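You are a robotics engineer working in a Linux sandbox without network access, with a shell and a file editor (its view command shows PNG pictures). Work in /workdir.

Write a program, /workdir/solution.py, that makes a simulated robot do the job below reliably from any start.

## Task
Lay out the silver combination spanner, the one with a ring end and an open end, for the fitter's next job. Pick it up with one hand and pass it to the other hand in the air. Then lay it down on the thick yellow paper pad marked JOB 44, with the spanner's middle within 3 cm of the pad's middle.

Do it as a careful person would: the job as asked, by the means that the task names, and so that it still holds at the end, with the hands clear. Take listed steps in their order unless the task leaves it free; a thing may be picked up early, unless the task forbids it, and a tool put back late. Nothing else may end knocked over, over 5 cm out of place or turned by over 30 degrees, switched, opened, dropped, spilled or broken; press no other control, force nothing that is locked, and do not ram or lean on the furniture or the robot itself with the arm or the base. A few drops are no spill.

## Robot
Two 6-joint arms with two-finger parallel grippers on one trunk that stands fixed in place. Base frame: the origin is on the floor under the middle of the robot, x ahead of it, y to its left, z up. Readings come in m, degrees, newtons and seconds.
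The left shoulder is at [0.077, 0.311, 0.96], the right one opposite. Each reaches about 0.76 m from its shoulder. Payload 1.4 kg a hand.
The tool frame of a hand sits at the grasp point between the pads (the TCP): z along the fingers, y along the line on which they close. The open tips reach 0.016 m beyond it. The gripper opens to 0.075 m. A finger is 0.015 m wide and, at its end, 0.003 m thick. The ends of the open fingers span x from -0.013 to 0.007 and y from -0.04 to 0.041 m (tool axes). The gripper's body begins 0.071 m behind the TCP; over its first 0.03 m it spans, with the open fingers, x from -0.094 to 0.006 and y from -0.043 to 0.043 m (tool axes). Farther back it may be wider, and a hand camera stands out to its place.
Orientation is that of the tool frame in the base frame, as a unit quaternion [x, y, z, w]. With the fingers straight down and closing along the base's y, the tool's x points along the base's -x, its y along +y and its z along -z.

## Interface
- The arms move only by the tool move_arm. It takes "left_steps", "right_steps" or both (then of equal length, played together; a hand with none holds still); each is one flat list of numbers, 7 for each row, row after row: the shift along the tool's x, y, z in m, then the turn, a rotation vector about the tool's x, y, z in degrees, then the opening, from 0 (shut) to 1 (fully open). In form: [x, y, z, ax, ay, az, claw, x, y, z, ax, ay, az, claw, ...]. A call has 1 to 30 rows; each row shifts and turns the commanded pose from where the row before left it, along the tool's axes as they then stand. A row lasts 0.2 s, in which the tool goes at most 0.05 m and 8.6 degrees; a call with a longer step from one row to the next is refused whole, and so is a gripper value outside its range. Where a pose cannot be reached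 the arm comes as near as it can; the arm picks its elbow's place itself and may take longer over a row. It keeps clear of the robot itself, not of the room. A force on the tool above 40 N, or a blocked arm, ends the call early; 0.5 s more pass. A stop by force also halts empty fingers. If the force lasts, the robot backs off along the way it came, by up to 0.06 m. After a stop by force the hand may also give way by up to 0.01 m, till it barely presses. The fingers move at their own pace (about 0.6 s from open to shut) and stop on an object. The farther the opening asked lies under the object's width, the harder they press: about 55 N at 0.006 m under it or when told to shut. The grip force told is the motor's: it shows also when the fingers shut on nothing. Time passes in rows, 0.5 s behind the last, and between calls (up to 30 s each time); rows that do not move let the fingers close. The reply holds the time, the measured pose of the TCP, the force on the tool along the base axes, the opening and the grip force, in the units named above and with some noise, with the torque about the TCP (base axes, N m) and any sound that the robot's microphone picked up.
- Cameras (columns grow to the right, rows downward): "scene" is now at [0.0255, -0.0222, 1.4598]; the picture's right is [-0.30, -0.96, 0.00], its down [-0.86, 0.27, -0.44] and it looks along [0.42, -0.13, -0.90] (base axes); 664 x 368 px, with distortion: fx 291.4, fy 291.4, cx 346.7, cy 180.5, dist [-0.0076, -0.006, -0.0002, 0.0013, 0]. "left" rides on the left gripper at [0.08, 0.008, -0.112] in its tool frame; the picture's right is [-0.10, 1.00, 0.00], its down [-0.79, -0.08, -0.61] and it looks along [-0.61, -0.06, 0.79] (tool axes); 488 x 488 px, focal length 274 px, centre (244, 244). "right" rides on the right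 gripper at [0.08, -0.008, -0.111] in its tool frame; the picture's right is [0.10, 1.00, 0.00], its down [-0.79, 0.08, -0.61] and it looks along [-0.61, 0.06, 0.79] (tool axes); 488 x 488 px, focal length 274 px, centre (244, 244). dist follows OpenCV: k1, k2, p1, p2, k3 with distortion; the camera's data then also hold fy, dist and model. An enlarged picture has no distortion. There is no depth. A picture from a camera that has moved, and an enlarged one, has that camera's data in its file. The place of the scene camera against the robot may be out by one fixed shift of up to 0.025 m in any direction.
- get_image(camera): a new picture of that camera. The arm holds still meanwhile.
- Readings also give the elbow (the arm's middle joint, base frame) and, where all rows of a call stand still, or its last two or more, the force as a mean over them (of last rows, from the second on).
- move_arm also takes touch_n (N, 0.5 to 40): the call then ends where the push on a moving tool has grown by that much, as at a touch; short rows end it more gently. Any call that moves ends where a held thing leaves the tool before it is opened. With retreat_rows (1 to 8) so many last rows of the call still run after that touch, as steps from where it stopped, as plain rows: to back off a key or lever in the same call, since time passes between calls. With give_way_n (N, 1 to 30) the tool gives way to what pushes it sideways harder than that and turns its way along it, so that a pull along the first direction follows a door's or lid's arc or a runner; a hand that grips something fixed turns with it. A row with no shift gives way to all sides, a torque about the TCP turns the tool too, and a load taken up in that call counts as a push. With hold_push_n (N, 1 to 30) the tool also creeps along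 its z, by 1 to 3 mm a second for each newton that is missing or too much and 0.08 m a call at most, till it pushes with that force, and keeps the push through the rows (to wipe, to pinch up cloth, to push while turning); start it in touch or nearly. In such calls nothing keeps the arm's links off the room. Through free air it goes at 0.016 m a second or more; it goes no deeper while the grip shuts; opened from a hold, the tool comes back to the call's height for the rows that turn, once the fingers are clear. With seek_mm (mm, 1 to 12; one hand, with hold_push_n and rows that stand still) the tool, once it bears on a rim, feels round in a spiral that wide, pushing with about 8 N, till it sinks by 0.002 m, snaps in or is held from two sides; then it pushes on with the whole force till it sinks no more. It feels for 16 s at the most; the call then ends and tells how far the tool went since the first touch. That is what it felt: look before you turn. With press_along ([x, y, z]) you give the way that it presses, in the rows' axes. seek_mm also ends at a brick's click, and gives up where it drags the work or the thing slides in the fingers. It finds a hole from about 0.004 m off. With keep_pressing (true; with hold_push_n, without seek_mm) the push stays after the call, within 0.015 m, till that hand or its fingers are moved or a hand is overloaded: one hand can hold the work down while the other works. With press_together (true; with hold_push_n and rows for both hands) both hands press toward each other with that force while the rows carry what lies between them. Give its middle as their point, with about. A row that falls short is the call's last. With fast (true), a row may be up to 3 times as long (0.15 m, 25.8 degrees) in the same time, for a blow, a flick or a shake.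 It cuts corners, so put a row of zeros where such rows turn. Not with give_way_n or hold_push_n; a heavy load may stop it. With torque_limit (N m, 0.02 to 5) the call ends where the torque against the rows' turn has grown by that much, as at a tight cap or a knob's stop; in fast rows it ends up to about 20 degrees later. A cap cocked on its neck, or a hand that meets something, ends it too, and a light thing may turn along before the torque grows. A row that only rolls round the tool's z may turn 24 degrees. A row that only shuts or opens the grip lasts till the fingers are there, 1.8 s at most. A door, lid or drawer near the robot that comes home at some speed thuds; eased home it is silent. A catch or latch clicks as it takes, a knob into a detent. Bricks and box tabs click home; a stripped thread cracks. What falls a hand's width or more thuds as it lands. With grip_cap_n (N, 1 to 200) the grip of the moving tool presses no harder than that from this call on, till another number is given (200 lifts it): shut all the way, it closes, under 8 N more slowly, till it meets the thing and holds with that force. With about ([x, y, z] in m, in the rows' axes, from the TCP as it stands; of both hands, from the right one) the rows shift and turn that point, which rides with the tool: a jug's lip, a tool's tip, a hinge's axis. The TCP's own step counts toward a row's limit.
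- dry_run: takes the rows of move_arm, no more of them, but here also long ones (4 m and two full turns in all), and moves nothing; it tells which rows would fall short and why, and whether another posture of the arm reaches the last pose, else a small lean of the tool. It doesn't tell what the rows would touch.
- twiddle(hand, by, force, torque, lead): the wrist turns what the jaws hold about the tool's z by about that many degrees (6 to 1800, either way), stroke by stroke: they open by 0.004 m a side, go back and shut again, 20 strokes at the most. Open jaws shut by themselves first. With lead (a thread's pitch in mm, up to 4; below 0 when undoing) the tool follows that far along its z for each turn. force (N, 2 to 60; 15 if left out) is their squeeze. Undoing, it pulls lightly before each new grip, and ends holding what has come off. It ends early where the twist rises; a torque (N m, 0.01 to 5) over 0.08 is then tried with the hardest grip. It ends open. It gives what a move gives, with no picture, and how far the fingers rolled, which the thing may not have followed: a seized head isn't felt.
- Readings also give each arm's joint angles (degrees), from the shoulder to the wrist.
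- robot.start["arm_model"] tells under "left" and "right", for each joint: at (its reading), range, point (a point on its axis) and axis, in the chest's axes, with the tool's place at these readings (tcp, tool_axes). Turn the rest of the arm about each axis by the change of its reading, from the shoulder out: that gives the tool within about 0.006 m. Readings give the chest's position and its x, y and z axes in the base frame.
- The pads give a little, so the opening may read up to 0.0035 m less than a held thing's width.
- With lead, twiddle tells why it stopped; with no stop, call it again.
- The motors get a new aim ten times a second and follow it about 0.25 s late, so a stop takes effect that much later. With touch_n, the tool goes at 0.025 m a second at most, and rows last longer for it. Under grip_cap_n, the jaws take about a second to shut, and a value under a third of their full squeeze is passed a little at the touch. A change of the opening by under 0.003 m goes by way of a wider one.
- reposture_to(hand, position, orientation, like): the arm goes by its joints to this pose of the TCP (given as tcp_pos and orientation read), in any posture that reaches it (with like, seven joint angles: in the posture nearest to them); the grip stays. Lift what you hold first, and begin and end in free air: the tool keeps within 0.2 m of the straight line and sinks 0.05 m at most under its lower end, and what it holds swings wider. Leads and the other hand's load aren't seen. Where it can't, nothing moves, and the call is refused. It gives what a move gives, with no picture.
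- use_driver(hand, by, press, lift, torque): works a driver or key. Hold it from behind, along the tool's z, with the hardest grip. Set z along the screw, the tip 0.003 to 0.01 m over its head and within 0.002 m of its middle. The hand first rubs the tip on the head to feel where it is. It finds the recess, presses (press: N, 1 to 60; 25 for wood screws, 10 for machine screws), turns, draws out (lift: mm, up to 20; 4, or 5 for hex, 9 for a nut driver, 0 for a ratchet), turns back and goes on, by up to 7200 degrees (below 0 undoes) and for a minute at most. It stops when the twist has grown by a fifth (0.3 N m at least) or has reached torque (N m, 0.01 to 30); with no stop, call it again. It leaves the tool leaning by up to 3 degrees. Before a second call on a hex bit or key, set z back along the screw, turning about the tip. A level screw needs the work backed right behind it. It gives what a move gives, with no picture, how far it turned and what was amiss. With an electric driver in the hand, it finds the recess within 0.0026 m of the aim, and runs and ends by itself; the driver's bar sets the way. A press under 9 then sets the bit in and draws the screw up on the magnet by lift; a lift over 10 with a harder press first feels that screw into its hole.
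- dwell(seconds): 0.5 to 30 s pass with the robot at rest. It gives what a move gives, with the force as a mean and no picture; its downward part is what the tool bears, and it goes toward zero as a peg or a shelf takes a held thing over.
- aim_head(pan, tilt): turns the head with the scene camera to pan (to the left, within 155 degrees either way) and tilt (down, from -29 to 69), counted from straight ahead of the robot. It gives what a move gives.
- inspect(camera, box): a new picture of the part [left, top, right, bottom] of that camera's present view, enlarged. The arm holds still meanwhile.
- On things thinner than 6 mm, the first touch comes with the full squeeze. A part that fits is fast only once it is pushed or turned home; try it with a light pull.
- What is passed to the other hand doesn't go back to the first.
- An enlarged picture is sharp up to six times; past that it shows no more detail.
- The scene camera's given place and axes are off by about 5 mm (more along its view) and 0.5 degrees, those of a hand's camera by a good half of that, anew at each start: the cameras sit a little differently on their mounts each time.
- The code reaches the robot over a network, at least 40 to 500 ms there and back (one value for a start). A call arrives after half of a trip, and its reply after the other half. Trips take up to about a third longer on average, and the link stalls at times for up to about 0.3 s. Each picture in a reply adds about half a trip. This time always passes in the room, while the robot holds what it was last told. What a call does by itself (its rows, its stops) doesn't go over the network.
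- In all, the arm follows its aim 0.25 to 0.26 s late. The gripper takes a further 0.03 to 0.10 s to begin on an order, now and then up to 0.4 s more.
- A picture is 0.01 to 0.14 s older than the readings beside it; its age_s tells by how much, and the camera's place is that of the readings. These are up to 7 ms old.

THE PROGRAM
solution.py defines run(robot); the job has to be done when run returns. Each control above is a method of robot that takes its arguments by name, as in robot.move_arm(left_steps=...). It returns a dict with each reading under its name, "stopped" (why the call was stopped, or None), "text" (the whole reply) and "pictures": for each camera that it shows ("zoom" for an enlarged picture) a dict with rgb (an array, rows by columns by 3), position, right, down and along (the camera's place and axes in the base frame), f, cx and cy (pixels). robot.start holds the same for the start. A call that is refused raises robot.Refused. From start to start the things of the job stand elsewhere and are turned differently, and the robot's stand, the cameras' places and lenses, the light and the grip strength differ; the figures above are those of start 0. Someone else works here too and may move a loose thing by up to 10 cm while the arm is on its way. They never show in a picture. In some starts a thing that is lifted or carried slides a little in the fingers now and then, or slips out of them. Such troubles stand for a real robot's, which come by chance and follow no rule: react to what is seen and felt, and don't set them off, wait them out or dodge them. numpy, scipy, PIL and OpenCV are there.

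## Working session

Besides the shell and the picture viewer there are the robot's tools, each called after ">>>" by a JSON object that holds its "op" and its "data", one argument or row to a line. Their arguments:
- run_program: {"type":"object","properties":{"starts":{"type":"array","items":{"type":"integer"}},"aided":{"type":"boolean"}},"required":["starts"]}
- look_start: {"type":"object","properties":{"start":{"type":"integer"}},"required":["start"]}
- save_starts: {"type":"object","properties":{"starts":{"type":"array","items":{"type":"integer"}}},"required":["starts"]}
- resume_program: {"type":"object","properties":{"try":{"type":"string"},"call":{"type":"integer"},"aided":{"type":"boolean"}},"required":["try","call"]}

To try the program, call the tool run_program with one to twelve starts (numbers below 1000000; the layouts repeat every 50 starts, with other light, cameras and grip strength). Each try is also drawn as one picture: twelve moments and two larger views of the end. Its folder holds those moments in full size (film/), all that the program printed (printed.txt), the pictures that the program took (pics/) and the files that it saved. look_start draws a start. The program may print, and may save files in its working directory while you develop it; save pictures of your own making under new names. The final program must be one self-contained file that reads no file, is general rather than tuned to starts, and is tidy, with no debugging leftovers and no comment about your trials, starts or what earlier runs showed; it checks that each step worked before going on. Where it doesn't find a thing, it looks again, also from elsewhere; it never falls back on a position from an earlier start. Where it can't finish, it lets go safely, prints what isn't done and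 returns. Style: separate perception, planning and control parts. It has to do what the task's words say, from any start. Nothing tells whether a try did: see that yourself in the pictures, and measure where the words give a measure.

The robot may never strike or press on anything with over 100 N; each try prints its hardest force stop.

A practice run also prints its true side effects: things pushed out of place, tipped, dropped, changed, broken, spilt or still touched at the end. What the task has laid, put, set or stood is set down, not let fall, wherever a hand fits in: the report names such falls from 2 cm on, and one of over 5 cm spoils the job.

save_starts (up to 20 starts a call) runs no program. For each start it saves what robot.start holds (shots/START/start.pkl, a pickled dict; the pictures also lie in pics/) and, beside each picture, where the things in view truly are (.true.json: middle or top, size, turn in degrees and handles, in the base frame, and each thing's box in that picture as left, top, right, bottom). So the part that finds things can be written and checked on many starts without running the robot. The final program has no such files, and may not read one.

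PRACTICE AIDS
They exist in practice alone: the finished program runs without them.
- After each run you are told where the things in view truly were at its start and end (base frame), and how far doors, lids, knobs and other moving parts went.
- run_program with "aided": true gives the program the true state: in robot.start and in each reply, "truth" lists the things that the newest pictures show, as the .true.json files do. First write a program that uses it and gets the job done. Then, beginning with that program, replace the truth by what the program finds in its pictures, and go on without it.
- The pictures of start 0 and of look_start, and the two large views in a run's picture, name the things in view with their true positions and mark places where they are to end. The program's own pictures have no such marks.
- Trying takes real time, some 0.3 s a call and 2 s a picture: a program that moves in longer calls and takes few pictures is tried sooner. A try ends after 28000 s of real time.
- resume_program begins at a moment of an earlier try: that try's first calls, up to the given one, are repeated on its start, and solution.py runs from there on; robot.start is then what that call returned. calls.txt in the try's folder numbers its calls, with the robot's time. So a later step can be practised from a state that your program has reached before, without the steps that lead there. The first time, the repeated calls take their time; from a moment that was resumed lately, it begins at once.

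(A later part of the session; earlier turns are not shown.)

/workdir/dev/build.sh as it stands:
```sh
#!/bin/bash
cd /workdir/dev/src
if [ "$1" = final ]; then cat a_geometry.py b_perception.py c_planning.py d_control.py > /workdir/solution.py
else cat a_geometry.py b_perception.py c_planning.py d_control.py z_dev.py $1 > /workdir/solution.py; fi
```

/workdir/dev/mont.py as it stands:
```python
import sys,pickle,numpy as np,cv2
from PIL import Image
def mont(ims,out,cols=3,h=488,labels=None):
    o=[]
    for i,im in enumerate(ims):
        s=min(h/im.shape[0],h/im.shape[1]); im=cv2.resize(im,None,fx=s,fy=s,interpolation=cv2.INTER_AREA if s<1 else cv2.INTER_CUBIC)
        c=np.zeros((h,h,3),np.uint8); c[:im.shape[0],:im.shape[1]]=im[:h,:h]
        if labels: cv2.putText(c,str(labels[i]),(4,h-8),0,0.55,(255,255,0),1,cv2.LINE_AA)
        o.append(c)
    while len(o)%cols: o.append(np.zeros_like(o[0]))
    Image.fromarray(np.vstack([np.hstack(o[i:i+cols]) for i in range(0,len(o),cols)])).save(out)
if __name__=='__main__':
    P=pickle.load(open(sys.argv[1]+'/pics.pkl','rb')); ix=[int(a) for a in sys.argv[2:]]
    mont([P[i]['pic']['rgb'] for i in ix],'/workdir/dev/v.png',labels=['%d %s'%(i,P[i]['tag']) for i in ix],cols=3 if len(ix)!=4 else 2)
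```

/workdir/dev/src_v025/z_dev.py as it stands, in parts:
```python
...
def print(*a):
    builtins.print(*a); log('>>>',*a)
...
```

View /workdir/runs/031_start319/film.png

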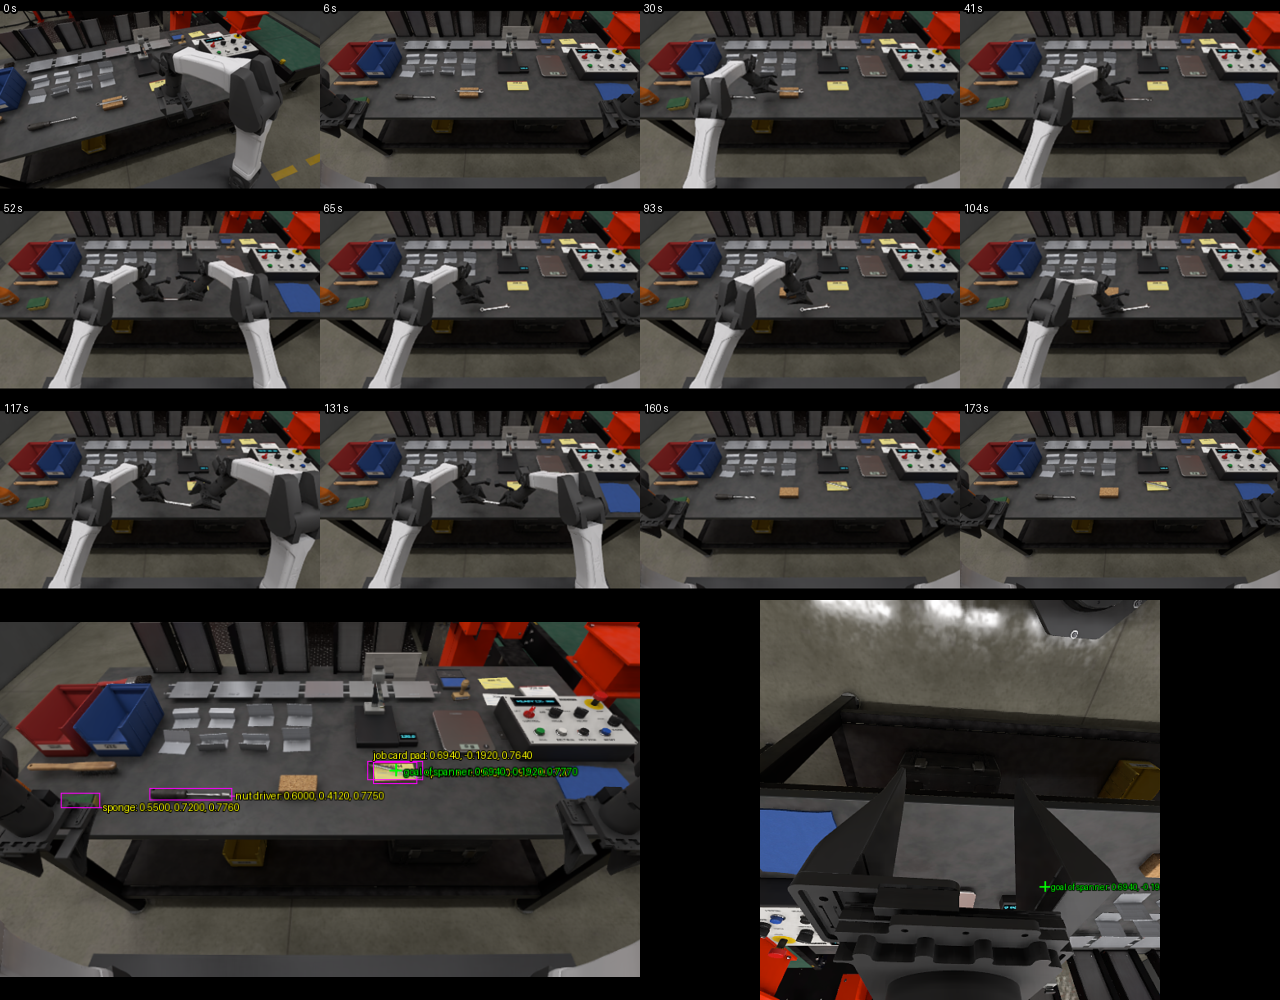

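```bash
cd /workdir; cat > dev/t27.py <<'E'
"""each take: width when shut, width after the giver let go, height over the planned one"""
import glob,pickle,re,numpy as np
rows=[]
for d in sorted(glob.glob('runs/0[123]*')):
    if int(d[5:8])<12: continue
    try: L=[re.sub(r' +',' ',l.strip()).replace('[ ','[').replace(' ]',']') for l in open(d+'/out.txt')]
    except: continue
    try: c=pickle.load(open(d+'/calls.pkl','rb'))
    except: continue
    for n in range(2,len(c)-1):
        name,k,r=c[n]
        if name=='move_arm' and 'left_steps' in k and c[n-1][0]=='move_arm' and 'right_steps' in c[n-1][1] and c[n-1][1]['right_steps'][-1]==0 and k['left_steps'][-1]>0 and c[n-1][2]['left_grip_width']<0.03:
            i=[j for j,l in enumerate(L) if l.startswith('#%d '%(n-1))]
            if not i: continue
            plan=[l for l in L[:i[0]] if l.startswith('plan_take')][-1]; fs=[l for l in L[:i[0]] if l.startswith('find_spanner')][-1]
            z=float(re.search(r'\[(.*?)\]',fs).group(1).split()[2])
            ws=[c[j][2].get('right_grip_width',-1)*1000 for j in range(n-1,min(n+4,len(c)))]
            rows.append((ws[0],d[5:],n,plan[10:27],'dz%.0f'%((c[n-1][2]['right_tcp_pos'][2]-z)*1000),'lz%.0f'%((c[n-1][2]['left_tcp_pos'][2]-z)*1000),fs.split('] ')[1][:13],'w',np.round(ws,1).tolist()))
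rows.sort()
w=np.array([r[0] for r in rows]); print(len(rows),np.histogram(w,np.arange(8,19))[0])
for r in rows:
    if r[0]>14.3 or r[0]<10.5 or min(r[-1])<3: print(*r[1:])
E
python3 dev/t27.py
```

```text
82 [ 0  0  0  0 12 38 20  9  3  0]
031_start318 26 place 0.020 f-1 p dz4 lz20 y-88.8 t-3.5  w [14.4, 14.4, 14.4, 14.4, 14.4]
031_start328 30 place 0.015 f-1 p dz10 lz-7 y-91.0 t4.0 u w [14.4, 14.4, 14.4, 14.3, 13.8]
013_start16 23 place 0.010 f-1 p dz1 lz9 y-90.4 t-1.8  w [14.6, 14.5, 14.5, 14.4, 14.4]
013_start14 27 place 0.015 f-1 p dz1 lz2 y-84.8 t-2.3  w [14.7, 14.7, 14.7, 14.6, 14.6]
019_start26 23 place 0.015 f-1 p dz3 lz6 y-88.9 t-2.3  w [14.7, 14.7, 14.7, 14.7, 14.7]
031_start310 28 place 0.010 f-1 p dz1 lz8 y-89.3 t-5.5  w [14.7, 14.7, 14.7, 14.6, 14.6]
014_start24 27 place 0.015 f-1 p dz2 lz5 y-97.3 t-4.4  w [14.9, 14.9, 14.9, 14.8, 14.8]
021_start51 80 place 0.005 f-1 p dz3 lz11 y-90.6 t-3.8  w [14.9, 15.1, 15.1, 15.1, 15.1]
021_start69 24 place 0.015 f-1 p dz3 lz13 y-89.5 t-2.5  w [14.9, 14.8, 14.8, 14.8, 14.6]
021_start76 42 place 0.010 f-1 p dz1 lz24 y-89.0 t-5.3  w [14.9, 14.8, 14.8, 14.8, 14.8]
012_start8 26 place 0.015 f-1 p dz5 lz8 y-83.2 t-1.2  w [15.1, 15.1, 15.1, 15.1, 15.1]
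013_start15 26 place 0.020 f-1 p dz4 lz15 y-90.7 t-3.1  w [15.2, 15.2, 15.2, 15.2, 15.2]
018_start19 70 place 0.015 f-1 p dz3 lz8 y-88.0 t-2.5  w [15.5, 15.5, 15.5, 15.5, 15.5]
031_start319 23 place 0.010 f-1 p dz2 lz13 y-88.1 t-0.7  w [15.5, 0.0, 15.2, 15.2, 74.7]
031_start336 24 place 0.015 f-1 p dz4 lz16 y-88.6 t-3.8  w [15.6, 15.5, 15.5, 15.5, 15.4]
017_start18 119 place 0.020 f-1 p dz9 lz31 y-88.3 t-2.9  w [15.7, 15.7, 15.7, 15.7]
021_start61 49 place 0.020 f-1 p dz4 lz13 y-87.7 t-3.8  w [15.7, 15.7, 15.7, 15.7, 15.7]
022_start126 24 place 0.015 f-1 p dz4 lz11 y-89.0 t-2.2  w [15.7, 15.6, 15.6, 15.6, 15.6]
022_start119 25 place 0.020 f-1 p dz1 lz13 y-88.1 t-2.4  w [15.9, 15.8, 15.8, 0.0, 15.0]
022_start118 25 place 0.020 f-1 p dz4 lz31 y-89.4 t-4.0  w [16.1, 16.1, 16.0, 16.0, 16.0]
031_start333 29 place 0.020 f-1 p dz11 lz18 y-87.5 t-3.1  w [16.3, 16.3, 16.4, 16.4, 16.3]
018_start18 24 place 0.020 f-1 p dz4 lz21 y-89.0 t-2.9  w [16.5, 16.5, 16.4, 16.4, 15.0]
```

```bash
cd /workdir; cat > dev/t28.py <<'E'
import glob,pickle,re,numpy as np
for d in sorted(glob.glob('runs/0[123]*')):
    if int(d[5:8])<12: continue
    try: c=pickle.load(open(d+'/calls.pkl','rb'))
    except: continue
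    for n in range(1,len(c)):
        name,k,r=c[n]
        if r.get('stopped') and 'left the tool' in r['stopped']:
            s='left' if '(left hand)' in r['stopped'] else 'right'
            ws=[round(c[j][2][s+'_grip_width']*1000,1) for j in range(max(n-4,1),n+1) if s+'_grip_width' in c[j][2]]
            print(d[5:],n,s,'moving',[x[0] for x in k if 'steps' in x],r['stopped'][8:17],'of',len(list(k.values())[0])//7,ws,np.round(r[s+'_tcp_pos'],2))
E
python3 dev/t28.py; python3 - <<'E'
import pickle,sys,numpy as np
sys.path.insert(0,'dev')
from mont import mont
ims=[];labs=[]
for run in ['031_start336','031_start333','031_start310','031_start303','031_start304','031_start325','031_start319','022_start118']:
    c=pickle.load(open('runs/%s/calls.pkl'%run,'rb'))
    for n,(name,k,r) in enumerate(c):
        if name=='get_image' and k['camera']=='right' and 0.003<r.get('right_grip_width',c[n-1][2].get('right_grip_width',1))<0.02:
            ims.append(r['pictures']['right']['rgb'][60:340,104:384]); labs.append('%s w%.1f'%(run[9:],1000*r.get('right_grip_width',c[n-1][2].get('right_grip_width',1)))); break
mont(ims,'dev/v.png',cols=4,h=340,labels=labs)
E
```

```text
014_start26 14 left moving ['l'] in row 14 of 14 [41.1, 41.1, 18.4, 18.4, 0.0] [0.53 0.04 0.83]
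014_start26 28 left moving ['l'] in row 8  of 8 [33.1, 33.1, 33.1, 12.3, 0.0] [0.54 0.04 0.83]
014_start29 15 left moving ['l'] in row 9  of 9 [41.1, 41.1, 18.2, 18.2, 0.2] [0.52 0.04 0.83]
016_start1 88 right moving ['r'] in row 13 of 17 [35.0, 13.3, 13.3, 13.3, 0.3] [ 0.61 -0.19  0.84]
016_start1 183 right moving ['r'] in row 8  of 8 [35.0, 35.0, 13.1, 0.0] [ 0.58 -0.15  0.85]
017_start18 48 left moving ['l'] in row 7  of 7 [41.0, 41.0, 41.0, 20.4, 0.0] [0.59 0.04 0.86]
017_start18 66 left moving ['l'] in row 7  of 7 [40.9, 40.9, 40.9, 18.9, 0.0] [0.59 0.05 0.86]
017_start19 44 left moving ['l'] in row 12 of 12 [41.3, 18.3, 18.3, 18.3, 0.0] [0.55 0.05 0.84]
018_start1 18 left moving ['l'] in row 3  of 3 [41.2, 41.2, 17.9, 17.9, 0.3] [0.58 0.18 0.84]
018_start1 64 right moving ['r'] in row 9  of 9 [33.5, 33.5, 33.5, 12.5, 0.0] [ 0.52 -0.05  0.84]
018_start18 45 right moving ['r'] in row 6  of 9 [35.2, 35.2, 35.1, 16.5, 0.0] [ 0.65 -0.14  0.8 ]
018_start19 44 left moving ['l'] in row 7  of 7 [42.2, 42.2, 42.2, 18.1, 0.0] [0.6  0.17 0.84]
018_start19 90 right moving ['r'] in row 10 of 10 [34.3, 34.3, 34.6, 12.6, 0.0] [ 0.59 -0.15  0.84]
019_start11 44 right moving ['r'] in row 9  of 9 [34.5, 34.5, 34.5, 12.6, 0.1] [ 0.48 -0.17  0.84]
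019_start19 44 right moving ['r'] in row 5  of 5 [35.2, 14.7, 14.5, 14.5, 0.0] [ 0.67 -0.23  0.83]
021_start69 49 right moving ['r'] in row 4  of 4 [15.1, 15.0, 15.0, 0.0] [ 0.69 -0.22  0.79]
022_start119 27 right moving ['l'] in row 1  of 19 [40.8, 15.9, 15.8, 15.8, 0.0] [ 0.54 -0.07  0.82]
029_start10 63 right moving ['r'] in row 3  of 3 [28.4, 28.2, 28.2, 0.0] [ 0.67 -0.17  0.81]
029_start30 16 left moving ['l'] in row 5  of 5 [40.9, 18.2, 0.0] [0.57 0.23 0.83]
029_start30 31 left moving ['l'] in row 5  of 5 [41.0, 18.3, 0.0] [0.57 0.23 0.83]
029_start30 122 right moving ['r'] in row 5  of 8 [50.2, 28.5, 0.1] [ 0.67 -0.12  0.8 ]
029_start30 143 right moving ['r'] in row 8  of 8 [50.9, 28.6, 0.2] [ 0.67 -0.13  0.83]
030_start3 43 right moving ['r'] in row 4  of 4 [12.2, 12.2, 12.2, 0.0] [ 0.68 -0.26  0.82]
031_start319 23 right moving ['l'] in row 2  of 2 [40.1, 40.1, 40.1, 15.5, 0.0] [ 0.55 -0.07  0.82]
```

View /workdir/dev/v.png

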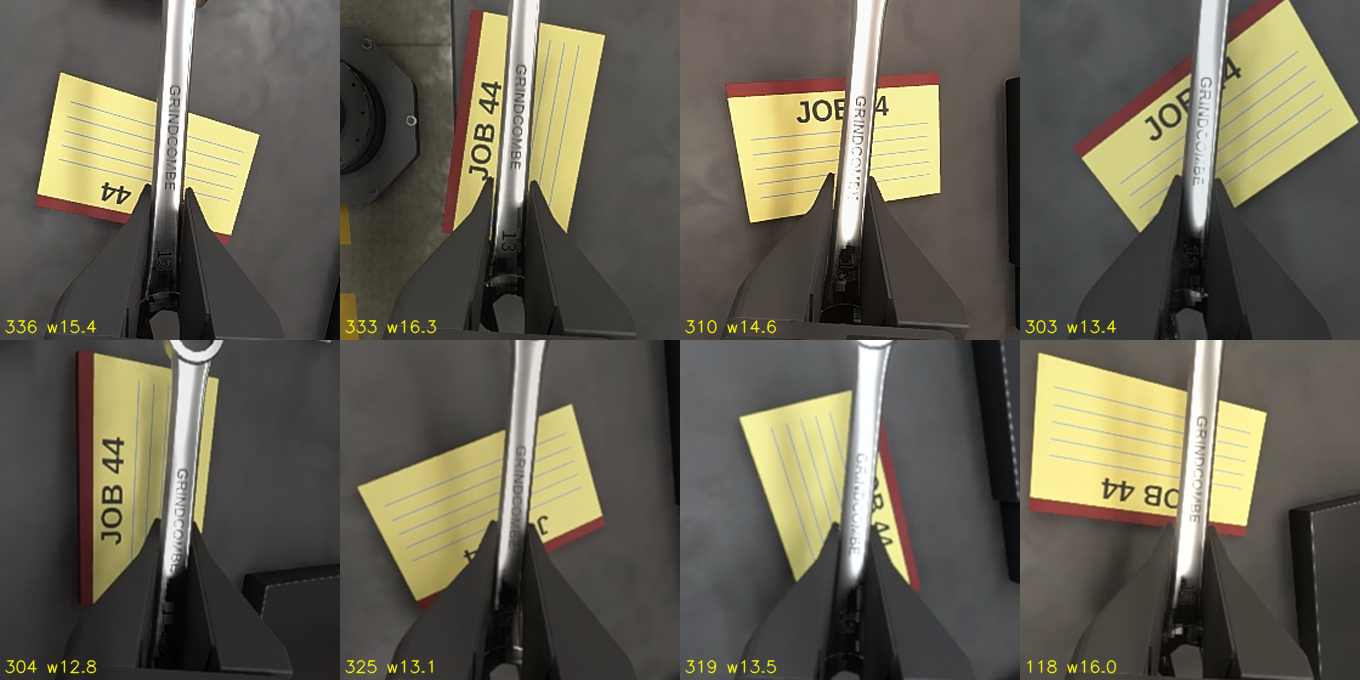

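>>> {"op": "run_program", "data": {
  "starts": [369,419,420,421,422,423,424,427,431,432,434,435]
}}

```text
start 369: the program ran to its end; ended at 115 s after 46 calls; force stops 0; side effects: none; picture: runs/032_start369/film.png
truly, at the start (base frame, m): spanner middle [0.63, 0.1, 0.792], turned -90.0 degrees; job card pad middle [0.696, -0.196, 0.764], turned -90.0 degrees; sanding block middle [0.63, 0.1, 0.775], turned -90.0 degrees
truly, at the end (base frame, m): spanner middle [0.695, -0.193, 0.772], turned -112.0 degrees; job card pad middle [0.696, -0.191, 0.764], turned -89.0 degrees; nut driver middle [0.6, 0.412, 0.775], turned -90.0 degrees; sponge middle [0.55, 0.72, 0.776]
truly, parts that move: gauge slider slides from 0 (shut) to 98 (open) mm: 0 at the start, 0 to 0 on the way, 0 at the end; parts scale tare button slides from 0 (shut) to 2 (open) mm: -0 at the start, -0 to -0 on the way, -0 at the end
The spanner's middle lies 0.2 cm from the pad's.
Done: the spanner was passed from the left hand to the right and lies on the pad.

start 419: the program ran to its end; ended at 104 s after 40 calls; force stops 0; side effects: none; picture: runs/032_start419/film.png
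truly, at the start (base frame, m): spanner middle [0.63, 0.1, 0.792], turned -90.0 degrees; job card pad middle [0.696, -0.196, 0.764], turned -89.0 degrees; nut driver middle [0.6, 0.412, 0.775], turned -90.0 degrees; sponge middle [0.55, 0.72, 0.776]
truly, at the end (base frame, m): spanner middle [0.699, -0.194, 0.772], turned -109.0 degrees; job card pad middle [0.694, -0.193, 0.764], turned -90.0 degrees; nut driver middle [0.6, 0.412, 0.775], turned -90.0 degrees; sponge middle [0.55, 0.72, 0.776]
truly, parts that move: gauge slider slides from 0 (shut) to 98 (open) mm: 0 at the start, 0 to 0 on the way, 0 at the end; parts scale tare button slides from 0 (shut) to 2 (open) mm: -0 at the start, -0 to -0 on the way, -0 at the end
The spanner's middle lies 0.5 cm from the pad's.
Done: the spanner was passed from the left hand to the right and lies on the pad.

start 420: the program ran to its end; ended at 114 s after 41 calls; force stops 0; side effects: none; picture: runs/032_start420/film.png
truly, at the start (base frame, m): spanner middle [0.58, 0.05, 0.792], turned -90.0 degrees; job card pad middle [0.558, -0.268, 0.764], turned 44.0 degrees; sponge middle [0.5, 0.67, 0.776]; nut driver middle [0.55, 0.262, 0.775], turned -90.0 degrees; sanding block middle [0.58, 0.05, 0.775], turned -90.0 degrees; wire brush middle [0.645, 0.75, 0.78], turned -88.0 degrees; splayed bracket middle [0.768, 0.48, 0.779], turned -95.0 degrees
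truly, at the end (base frame, m): spanner middle [0.569, -0.265, 0.771], turned -120.0 degrees; job card pad middle [0.568, -0.267, 0.764], turned 43.0 degrees; sponge middle [0.5, 0.67, 0.776]; nut driver middle [0.55, 0.262, 0.775], turned -90.0 degrees
truly, parts that move: gauge slider slides from 0 (shut) to 98 (open) mm: 0 at the start, 0 to 0 on the way, 0 at the end
The spanner's middle lies 0.2 cm from the pad's.
Done: the spanner was passed from the left hand to the right and lies on the pad.

start 421: the program ran to its end; ended at 100 s after 38 calls; force stops 0; side effects: none; picture: runs/032_start421/film.png
truly, at the start (base frame, m): spanner middle [0.58, 0.1, 0.792], turned -90.0 degrees; job card pad middle [0.502, -0.021, 0.764], turned 15.0 degrees; sanding block middle [0.58, 0.1, 0.775], turned -90.0 degrees; nut driver middle [0.597, 0.38, 0.775], turned -90.0 degrees
truly, at the end (base frame, m): spanner middle [0.511, -0.016, 0.77], turned -86.0 degrees; job card pad middle [0.5, -0.016, 0.764], turned 15.0 degrees; nut driver middle [0.597, 0.38, 0.775], turned -90.0 degrees; sponge middle [0.5, 0.72, 0.776]
truly, parts that move: gauge slider slides from 0 (shut) to 98 (open) mm: 0 at the start, 0 to 0 on the way, 0 at the end
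The spanner's middle lies 0.9 cm from the pad's.
Done: the spanner was passed from the left hand to the right and lies on the pad.

start 422: the program ran to its end; ended at 116 s after 41 calls; force stops 0; side effects: none; picture: runs/032_start422/film.png
truly, at the start (base frame, m): spanner middle [0.53, 0.15, 0.792], turned -90.0 degrees; job card pad middle [0.569, -0.002, 0.764], turned 33.0 degrees; sanding block middle [0.53, 0.15, 0.775], turned -90.0 degrees; nut driver middle [0.462, 0.43, 0.775], turned -90.0 degrees; channel bracket middle [0.72, 0.31, 0.775], turned -93.0 degrees; angle bracket middle [0.718, 0.17, 0.787], turned -87.0 degrees; channel bracket middle [0.72, 0.45, 0.775], turned -85.0 degrees
truly, at the end (base frame, m): spanner middle [0.566, 0.002, 0.77], turned -81.0 degrees; job card pad middle [0.565, 0.003, 0.764], turned 33.0 degrees; nut driver middle [0.462, 0.43, 0.775], turned -90.0 degrees; sponge middle [0.45, 0.77, 0.776]; microfibre cloth middle [0.507, -0.742, 0.763]; sanding block middle [0.53, 0.15, 0.775], turned -90.0 degrees
truly, parts that move: gauge slider slides from 0 (shut) to 98 (open) mm: 0 at the start, 0 to 0 on the way, 0 at the end; parts scale tare button slides from 0 (shut) to 2 (open) mm: -0 at the start, -0 to -0 on the way, -0 at the end
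The spanner's middle lies 0.1 cm from the pad's.
Done: the spanner was passed from the left hand to the right and lies on the pad.

start 423: the program ran to its end; ended at 102 s after 41 calls; force stops 0; side effects: none; picture: runs/032_start423/film.png
truly, at the start (base frame, m): spanner middle [0.58, 0.1, 0.792], turned -90.0 degrees; job card pad middle [0.514, -0.248, 0.764], turned -70.0 degrees; sponge middle [0.5, 0.72, 0.776]; nut driver middle [0.55, 0.288, 0.775], turned -90.0 degrees; sanding block middle [0.58, 0.1, 0.775], turned -90.0 degrees; wire brush middle [0.645, 0.8, 0.78], turned -88.0 degrees
truly, at the end (base frame, m): spanner middle [0.525, -0.244, 0.77], turned -114.0 degrees; job card pad middle [0.519, -0.242, 0.764], turned -69.0 degrees; nut driver middle [0.55, 0.288, 0.775], turned -90.0 degrees; sponge middle [0.5, 0.72, 0.776]
truly, parts that move: gauge slider slides from 0 (shut) to 98 (open) mm: 0 at the start, 0 to 0 on the way, 0 at the end; bend key slides from 0 (shut) to 5 (open) mm: -0 at the start, -0 to -0 on the way, -0 at the end
The spanner's middle lies 0.5 cm from the pad's.
Done: the spanner was passed from the left hand to the right and lies on the pad.

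start 424: the program ran to its end; ended at 119 s after 43 calls; force stops 0; side effects: none; picture: runs/032_start424/film.png
truly, at the start (base frame, m): spanner middle [0.63, 0.1, 0.792], turned -90.0 degrees; job card pad middle [0.527, -0.21, 0.764], turned -144.0 degrees; nut driver middle [0.516, 0.38, 0.775], turned -90.0 degrees; sponge middle [0.55, 0.72, 0.776]
truly, at the end (base frame, m): spanner middle [0.537, -0.207, 0.772], turned -107.0 degrees; job card pad middle [0.527, -0.207, 0.764], turned -144.0 degrees; nut driver middle [0.516, 0.38, 0.775], turned -90.0 degrees; sponge middle [0.55, 0.72, 0.776]
truly, parts that move: gauge slider slides from 0 (shut) to 98 (open) mm: 0 at the start, 0 to 0 on the way, 0 at the end
The spanner's middle lies 1.0 cm from the pad's.
Done: the spanner was passed from the left hand to the right and lies on the pad.

start 427: the program ran to its end; ended at 120 s after 45 calls; force stops 0; side effects: none; picture: runs/032_start427/film.png
truly, at the start (base frame, m): spanner middle [0.63, 0.15, 0.792], turned -90.0 degrees; job card pad middle [0.63, -0.102, 0.764], turned 90.0 degrees; sanding block middle [0.63, 0.15, 0.775], turned -90.0 degrees
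truly, at the end (base frame, m): spanner middle [0.631, -0.094, 0.77], turned -99.0 degrees; job card pad middle [0.63, -0.098, 0.764], turned 91.0 degrees
truly, parts that move: gauge slider slides from 0 (shut) to 98 (open) mm: 0 at the start, 0 to 0 on the way, 0 at the end
The spanner's middle lies 0.4 cm from the pad's.
Done: the spanner was passed from the left hand to the right and lies on the pad.

start 431: the program ran to its end; ended at 111 s after 45 calls; force stops 0; side effects: none; picture: runs/032_start431/film.png
truly, at the start (base frame, m): spanner middle [0.58, 0.15, 0.792], turned -90.0 degrees; job card pad middle [0.493, -0.16, 0.764], turned 99.0 degrees; nut driver middle [0.511, 0.43, 0.775], turned -90.0 degrees; sponge middle [0.5, 0.77, 0.776]
truly, at the end (base frame, m): spanner middle [0.499, -0.155, 0.771], turned -102.0 degrees; job card pad middle [0.495, -0.159, 0.764], turned 98.0 degrees; nut driver middle [0.511, 0.43, 0.775], turned -90.0 degrees; sponge middle [0.5, 0.77, 0.776]
truly, parts that move: gauge slider slides from 0 (shut) to 98 (open) mm: 0 at the start, 0 to 0 on the way, 0 at the end
The spanner's middle lies 0.3 cm from the pad's.
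Done: the spanner was passed from the left hand to the right and lies on the pad.

start 432: the program ran to its end; ended at 153 s after 62 calls; force stops 0; side effects: none; picture: runs/032_start432/film.png
truly, at the start (base frame, m): spanner middle [0.58, 0.05, 0.792], turned -90.0 degrees; job card pad middle [0.534, -0.244, 0.764], turned 112.0 degrees; nut driver middle [0.55, 0.389, 0.775], turned -90.0 degrees; sponge middle [0.5, 0.67, 0.776]; sanding block middle [0.58, 0.05, 0.775], turned -90.0 degrees
truly, at the end (base frame, m): spanner middle [0.537, -0.241, 0.77], turned -116.0 degrees; job card pad middle [0.533, -0.238, 0.764], turned 112.0 degrees; nut driver middle [0.55, 0.389, 0.775], turned -90.0 degrees; sponge middle [0.5, 0.67, 0.776]
truly, parts that move: gauge slider slides from 0 (shut) to 98 (open) mm: 0 at the start, 0 to 0 on the way, 0 at the end
Setback: the left arm's move ended early: stopped in row 2 (left hand): the held thing left the tool; the commanded pose is now the measured one.
The spanner left the left fingers about 7 cm above the pad's level.
The spanner's middle lies 0.4 cm from the pad's.
Done: the spanner was passed from the left hand to the right and lies on the pad.

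start 434: the program ran to its end; ended at 108 s after 38 calls; force stops 0; side effects: none; picture: runs/032_start434/film.png
truly, at the start (base frame, m): spanner middle [0.58, 0.15, 0.792], turned -90.0 degrees; job card pad middle [0.556, -0.083, 0.764], turned 30.0 degrees; nut driver middle [0.55, 0.46, 0.775], turned -90.0 degrees
truly, at the end (base frame, m): spanner middle [0.56, -0.081, 0.77], turned -97.0 degrees; job card pad middle [0.557, -0.077, 0.764], turned 30.0 degrees; nut driver middle [0.55, 0.46, 0.775], turned -90.0 degrees; sponge middle [0.5, 0.77, 0.776]
truly, parts that move: gauge slider slides from 0 (shut) to 98 (open) mm: 0 at the start, 0 to 0 on the way, 0 at the end
The spanner's middle lies 0.4 cm from the pad's.
Done: the spanner was passed from the left hand to the right and lies on the pad.

start 435: the program ran to its end; ended at 110 s after 41 calls; force stops 0; side effects: none; picture: runs/032_start435/film.png
truly, at the start (base frame, m): spanner middle [0.58, 0.15, 0.792], turned -90.0 degrees; job card pad middle [0.479, -0.03, 0.764], turned -24.0 degrees; nut driver middle [0.505, 0.43, 0.775], turned -90.0 degrees; sanding block middle [0.58, 0.15, 0.775], turned -90.0 degrees; sponge middle [0.5, 0.77, 0.776]
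truly, at the end (base frame, m): spanner middle [0.484, -0.022, 0.77], turned -85.0 degrees; job card pad middle [0.481, -0.024, 0.764], turned -24.0 degrees; nut driver middle [0.505, 0.43, 0.775], turned -90.0 degrees; sponge middle [0.5, 0.77, 0.776]
truly, parts that move: gauge slider slides from 0 (shut) to 98 (open) mm: 0 at the start, 0 to 0 on the way, 0 at the end; parts scale tare button slides from 0 (shut) to 2 (open) mm: -0 at the start, -0 to -0 on the way, -0 at the end
The spanner's middle lies 0.2 cm from the pad's.
Done: the spanner was passed from the left hand to the right and lies on the pad.
```

```bash
cd /workdir; dev/build.sh final; cp solution.py dev/final_v033.py; cp -r dev/src dev/src_v033; wc -l solution.py; awk 'length>120' solution.py; python3 -m pyflakes solution.py 2>&1 | head; grep -nE "open\(|pickle|truth|trial|\bstart [0-9]|TODO|debug|_D\[|log\(" solution.py; python3 - <<'E'
import ast,re
s=open('solution.py').read(); t=ast.parse(s)
names=[n.name for n in ast.walk(t) if isinstance(n,(ast.FunctionDef,ast.ClassDef))]+[x.id for n in t.body if isinstance(n,ast.Assign) for x in ast.walk(n.targets[0]) if isinstance(x,ast.Name)]
print('unused:',[n for n in names if len(re.findall(r'\b%s\b'%n,s))<2])
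E
grep -n "print(" solution.py
```

```text
1310 solution.py
python3.13: No module named pyflakes
unused: ['__matmul__']
1037:                print(f"Setback: {setback}.")
1056:            print(f"The spanner's middle lies {off * 100:.1f} cm from the pad's.")
1071:        print(f"The spanner left the {arm.side} fingers about {fall * 100:.0f} cm above the pad's level.")
1300:                print(f"Setback: {setback}.")
1301:        print("Not done: the spanner " + ("is not known to lie on the middle of the pad." if self.passed else
1308:        print("Done: the spanner was passed from the left hand to the right and lies on the pad.")
```

>>> {"op": "run_program", "data": {
  "starts": [40,41,42,43,44,45,46,47,48,49]
}}

```text
start 40: the program ran to its end; ended at 111 s after 40 calls; force stops 0; side effects: none; picture: runs/033_start40/film.png
truly, at the start (base frame, m): spanner middle [0.63, 0.15, 0.792], turned -90.0 degrees; job card pad middle [0.572, 0.036, 0.764], turned 6.0 degrees; nut driver middle [0.538, 0.43, 0.775], turned -90.0 degrees; sanding block middle [0.63, 0.15, 0.775], turned -90.0 degrees
truly, at the end (base frame, m): spanner middle [0.576, 0.041, 0.77], turned -83.0 degrees; job card pad middle [0.57, 0.039, 0.764], turned 6.0 degrees; nut driver middle [0.538, 0.43, 0.775], turned -90.0 degrees
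truly, parts that move: gauge slider slides from 0 (shut) to 98 (open) mm: 0 at the start, 0 to 0 on the way, 0 at the end
The spanner's middle lies 0.6 cm from the pad's.
Done: the spanner was passed from the left hand to the right and lies on the pad.

start 41: the program ran to its end; ended at 105 s after 41 calls; force stops 0; side effects: none; picture: runs/033_start41/film.png
truly, at the start (base frame, m): spanner middle [0.63, 0.05, 0.792], turned -90.0 degrees; job card pad middle [0.66, -0.354, 0.764], turned -112.0 degrees; nut driver middle [0.6, 0.276, 0.775], turned -90.0 degrees; sponge middle [0.55, 0.67, 0.776]
truly, at the end (base frame, m): spanner middle [0.662, -0.351, 0.771], turned -122.0 degrees; job card pad middle [0.661, -0.35, 0.764], turned -113.0 degrees; sponge middle [0.55, 0.67, 0.776]; nut driver middle [0.6, 0.276, 0.775], turned -90.0 degrees
truly, parts that move: gauge slider slides from 0 (shut) to 98 (open) mm: 0 at the start, 0 to 0 on the way, 0 at the end; bend key slides from 0 (shut) to 5 (open) mm: -0 at the start, -0 to -0 on the way, -0 at the end; control switch turns from -45 (shut) to 45 (open) degrees: 45 at the start, 45 to 45 on the way, 45 at the end; belt run key slides from 0 (shut) to 5 (open) mm: -0 at the start, -0 to -0 on the way, -0 at the end; parts scale tare button slides from 0 (shut) to 2 (open) mm: -0 at the start, -0 to -0 on the way, -0 at the end; tool box lid turns from 0 (shut) to 105 (open) degrees: -0 at the start, -0 to -0 on the way, -0 at the end
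The spanner's middle lies 0.1 cm from the pad's.
Done: the spanner was passed from the left hand to the right and lies on the pad.

start 42: the program ran to its end; ended at 119 s after 41 calls; force stops 0; side effects: none; picture: runs/033_start42/film.png
truly, at the start (base frame, m): spanner middle [0.63, 0.1, 0.792], turned -90.0 degrees; job card pad middle [0.689, -0.134, 0.764], turned -53.0 degrees; sanding block middle [0.63, 0.1, 0.775], turned -90.0 degrees; nut driver middle [0.6, 0.329, 0.775], turned -90.0 degrees
truly, at the end (base frame, m): spanner middle [0.684, -0.131, 0.77], turned -106.0 degrees; job card pad middle [0.686, -0.128, 0.764], turned -53.0 degrees; nut driver middle [0.6, 0.329, 0.775], turned -90.0 degrees; sponge middle [0.55, 0.72, 0.776]
truly, parts that move: gauge slider slides from 0 (shut) to 98 (open) mm: 0 at the start, 0 to 0 on the way, 0 at the end; parts scale tare button slides from 0 (shut) to 2 (open) mm: -0 at the start, -0 to -0 on the way, -0 at the end
The spanner's middle lies 0.5 cm from the pad's.
Done: the spanner was passed from the left hand to the right and lies on the pad.

start 43: the program ran to its end; ended at 100 s after 41 calls; force stops 0; side effects: none; picture: runs/033_start43/film.png
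truly, at the start (base frame, m): spanner middle [0.63, 0.05, 0.792], turned -90.0 degrees; job card pad middle [0.621, -0.161, 0.764], turned -64.0 degrees; sponge middle [0.55, 0.67, 0.776]; nut driver middle [0.63, 0.33, 0.775], turned -90.0 degrees; sanding block middle [0.63, 0.05, 0.775], turned -90.0 degrees; degreaser bottle middle [0.57, 0.86, 0.872], turned -70.0 degrees; wire brush middle [0.695, 0.75, 0.78], turned -88.0 degrees
truly, at the end (base frame, m): spanner middle [0.619, -0.153, 0.77], turned -102.0 degrees; job card pad middle [0.618, -0.155, 0.764], turned -63.0 degrees; sponge middle [0.55, 0.67, 0.776]; nut driver middle [0.63, 0.33, 0.775], turned -90.0 degrees
truly, parts that move: gauge slider slides from 0 (shut) to 98 (open) mm: 0 at the start, 0 to 0 on the way, 0 at the end
The spanner's middle lies 0.1 cm from the pad's.
Done: the spanner was passed from the left hand to the right and lies on the pad.

start 44: the program ran to its end; ended at 102 s after 42 calls; force stops 0; side effects: none; picture: runs/033_start44/film.png
truly, at the start (base frame, m): spanner middle [0.58, 0.1, 0.792], turned -90.0 degrees; job card pad middle [0.563, -0.145, 0.764], turned 135.0 degrees; sponge middle [0.5, 0.72, 0.776]; nut driver middle [0.55, 0.285, 0.775], turned -90.0 degrees; sanding block middle [0.58, 0.1, 0.775], turned -90.0 degrees; wire brush middle [0.645, 0.8, 0.78], turned -88.0 degrees; degreaser bottle middle [0.52, 0.91, 0.872], turned -70.0 degrees
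truly, at the end (base frame, m): spanner middle [0.568, -0.14, 0.77], turned -101.0 degrees; job card pad middle [0.56, -0.139, 0.764], turned 135.0 degrees; nut driver middle [0.55, 0.285, 0.775], turned -90.0 degrees; sponge middle [0.5, 0.72, 0.776]
truly, parts that move: gauge slider slides from 0 (shut) to 98 (open) mm: 0 at the start, 0 to 0 on the way, 0 at the end
The spanner's middle lies 0.7 cm from the pad's.
Done: the spanner was passed from the left hand to the right and lies on the pad.

start 45: the program ran to its end; ended at 127 s after 45 calls; force stops 0; side effects: none; picture: runs/033_start45/film.png
truly, at the start (base frame, m): spanner middle [0.58, 0.1, 0.792], turned -90.0 degrees; job card pad middle [0.659, -0.163, 0.764], turned 125.0 degrees; sanding block middle [0.58, 0.1, 0.775], turned -90.0 degrees
truly, at the end (base frame, m): spanner middle [0.661, -0.161, 0.77], turned -104.0 degrees; job card pad middle [0.655, -0.158, 0.764], turned 124.0 degrees; sponge middle [0.5, 0.72, 0.776]; nut driver middle [0.632, 0.38, 0.775], turned -90.0 degrees
truly, parts that move: gauge slider slides from 0 (shut) to 98 (open) mm: 0 at the start, 0 to 0 on the way, 0 at the end; parts scale tare button slides from 0 (shut) to 2 (open) mm: -0 at the start, -0 to -0 on the way, -0 at the end; other half of the number five blank turns from 0 (shut) to 90 (open) degrees: -0 at the start, -0 to -0 on the way, -0 at the end
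The spanner's middle lies 0.6 cm from the pad's.
Done: the spanner was passed from the left hand to the right and lies on the pad.

start 46: the program ran to its end; ended at 116 s after 42 calls; force stops 0; side effects: none; picture: runs/033_start46/film.png
truly, at the start (base frame, m): spanner middle [0.63, 0.05, 0.792], turned -90.0 degrees; job card pad middle [0.634, -0.1, 0.764], turned 106.0 degrees; sanding block middle [0.63, 0.05, 0.775], turned -90.0 degrees; nut driver middle [0.733, 0.33, 0.775], turned -90.0 degrees
truly, at the end (base frame, m): spanner middle [0.639, -0.099, 0.772], turned -98.0 degrees; job card pad middle [0.632, -0.097, 0.764], turned 105.0 degrees; sponge middle [0.55, 0.67, 0.776]
truly, parts that move: gauge slider slides from 0 (shut) to 98 (open) mm: 0 at the start, 0 to 0 on the way, 0 at the end
The spanner's middle lies 0.8 cm from the pad's.
Done: the spanner was passed from the left hand to the right and lies on the pad.

start 47: the program ran to its end; ended at 111 s after 43 calls; force stops 0; side effects: none; picture: runs/033_start47/film.png
truly, at the start (base frame, m): spanner middle [0.63, 0.05, 0.792], turned -90.0 degrees; job card pad middle [0.622, -0.149, 0.764], turned 9.0 degrees; sanding block middle [0.63, 0.05, 0.775], turned -90.0 degrees; nut driver middle [0.562, 0.33, 0.775], turned -90.0 degrees
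truly, at the end (base frame, m): spanner middle [0.624, -0.148, 0.77], turned -107.0 degrees; job card pad middle [0.62, -0.142, 0.764], turned 9.0 degrees; nut driver middle [0.562, 0.33, 0.775], turned -90.0 degrees; sponge middle [0.55, 0.67, 0.776]
truly, parts that move: gauge slider slides from 0 (shut) to 98 (open) mm: 0 at the start, 0 to 0 on the way, 0 at the end
The spanner's middle lies 0.7 cm from the pad's.
Done: the spanner was passed from the left hand to the right and lies on the pad.

start 48: the program ran to its end; ended at 118 s after 45 calls; force stops 0; side effects: none; picture: runs/033_start48/film.png
truly, at the start (base frame, m): spanner middle [0.58, 0.05, 0.792], turned -90.0 degrees; job card pad middle [0.461, -0.089, 0.764], turned -76.0 degrees; sanding block middle [0.58, 0.05, 0.775], turned -90.0 degrees; nut driver middle [0.5, 0.33, 0.775], turned -90.0 degrees
truly, at the end (base frame, m): spanner middle [0.468, -0.081, 0.772], turned -94.0 degrees; job card pad middle [0.458, -0.082, 0.764], turned -76.0 degrees; nut driver middle [0.5, 0.33, 0.775], turned -90.0 degrees; sponge middle [0.5, 0.67, 0.776]
truly, parts that move: gauge slider slides from 0 (shut) to 98 (open) mm: 0 at the start, 0 to 0 on the way, 0 at the end
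The spanner's middle lies 0.9 cm from the pad's.
Done: the spanner was passed from the left hand to the right and lies on the pad.

start 49: the program ran to its end; ended at 102 s after 44 calls; force stops 0; side effects: none; picture: runs/033_start49/film.png
truly, at the start (base frame, m): spanner middle [0.58, 0.15, 0.792], turned -90.0 degrees; job card pad middle [0.667, -0.155, 0.764], turned 73.0 degrees; nut driver middle [0.614, 0.43, 0.775], turned -90.0 degrees; sponge middle [0.5, 0.77, 0.776]; sanding block middle [0.58, 0.15, 0.775], turned -90.0 degrees
truly, at the end (base frame, m): spanner middle [0.658, -0.15, 0.772], turned -107.0 degrees; job card pad middle [0.665, -0.15, 0.764], turned 72.0 degrees; nut driver middle [0.614, 0.43, 0.775], turned -90.0 degrees; sponge middle [0.5, 0.77, 0.776]
truly, parts that move: gauge slider slides from 0 (shut) to 98 (open) mm: 0 at the start, 0 to 0 on the way, 0 at the end; bend key slides from 0 (shut) to 5 (open) mm: -0 at the start, -0 to -0 on the way, -0 at the end; parts scale tare button slides from 0 (shut) to 2 (open) mm: -0 at the start, -0 to -0 on the way, -0 at the end; other half of the number five blank turns from 0 (shut) to 90 (open) degrees: -0 at the start, -0 to -0 on the way, -0 at the end; other half of the number six blank turns from 0 (shut) to 90 (open) degrees: -0 at the start, -0 to -0 on the way, -0 at the end
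The spanner's middle lies 0.8 cm from the pad's.
Done: the spanner was passed from the left hand to the right and lies on the pad.
```

```bash
cd /workdir; ls runs/033_start41/film; cmp solution.py dev/final_v033.py && echo same; python3 - <<'E'
import glob,sys,numpy as np
from PIL import Image
sys.path.insert(0,'dev')
from mont import mont
ims=[];labs=[]
for s in range(40,50):
    f=sorted(glob.glob('runs/033_start%d/pics/*zoom*.png'%s))[-1]
    ims.append(np.array(Image.open(f).convert('RGB'))); labs.append(str(s))
mont(ims,'dev/v.png',cols=4,h=200,labels=labs)
E
```

```text
00_0s.png
01_5s.png
02_24s.png
03_30s.png
04_42s.png
05_49s.png
06_60s.png
07_66s.png
08_77s.png
09_84s.png
10_105s.png
11_105s.png
same
```

View /workdir/dev/v.png

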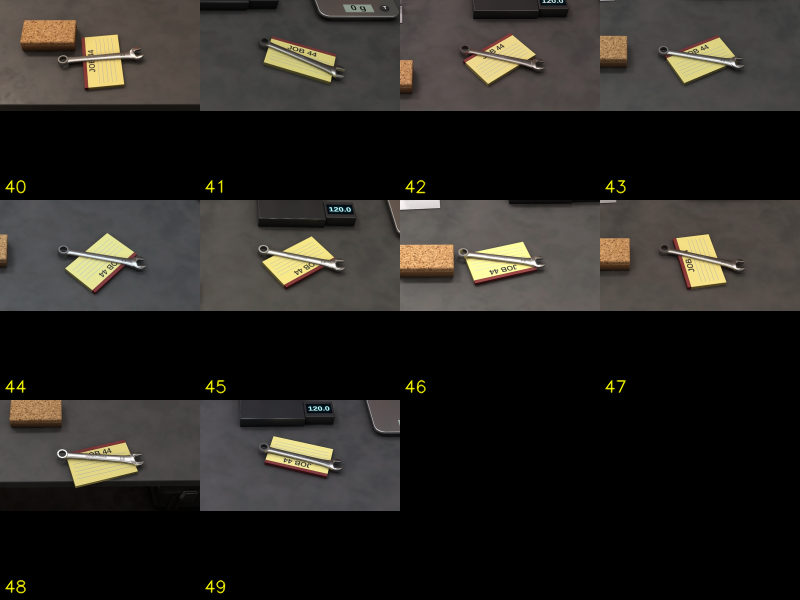

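View /workdir/runs/033_start41/film.png

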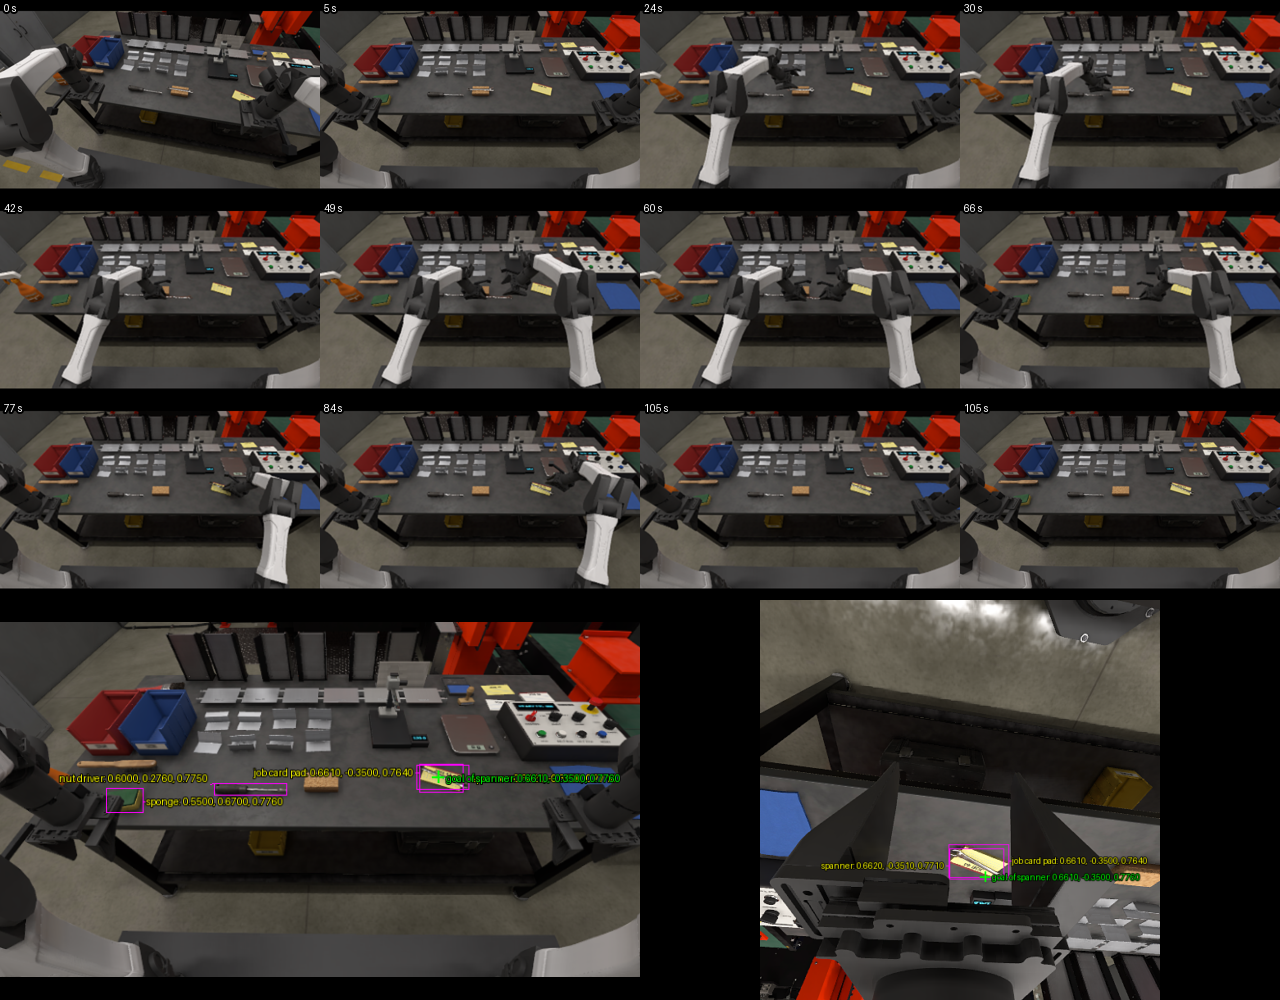

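```bash
cd /workdir; for d in runs/014_* runs/022_* runs/023_* runs/025_* runs/031_* runs/032_* runs/033_*; do if grep -qiE "setback|not done|Traceback" $d/printed.txt; then echo "$d: $(grep -ciE 'left the tool|slipped' $d/printed.txt) slips; $(tail -1 $d/printed.txt | cut -c1-90)"; fi; done
```

```text
runs/014_start26: 2 slips; Not done: the spanner has not been passed to the other hand, nor laid on the pad.
runs/014_start29: 1 slips; Not done: the spanner has not been passed to the other hand, nor laid on the pad.
runs/022_start119: 1 slips; Done: the spanner was passed from the left hand to the right and lies on the pad.
runs/023_start205: 1 slips; Done: the spanner was passed from the left hand to the right and lies on the pad.
runs/025_start36: 2 slips; Not done: the spanner is not known to lie on the middle of the pad.
runs/031_start319: 1 slips; Done: the spanner was passed from the left hand to the right and lies on the pad.
runs/032_start432: 1 slips; Done: the spanner was passed from the left hand to the right and lies on the pad.
```

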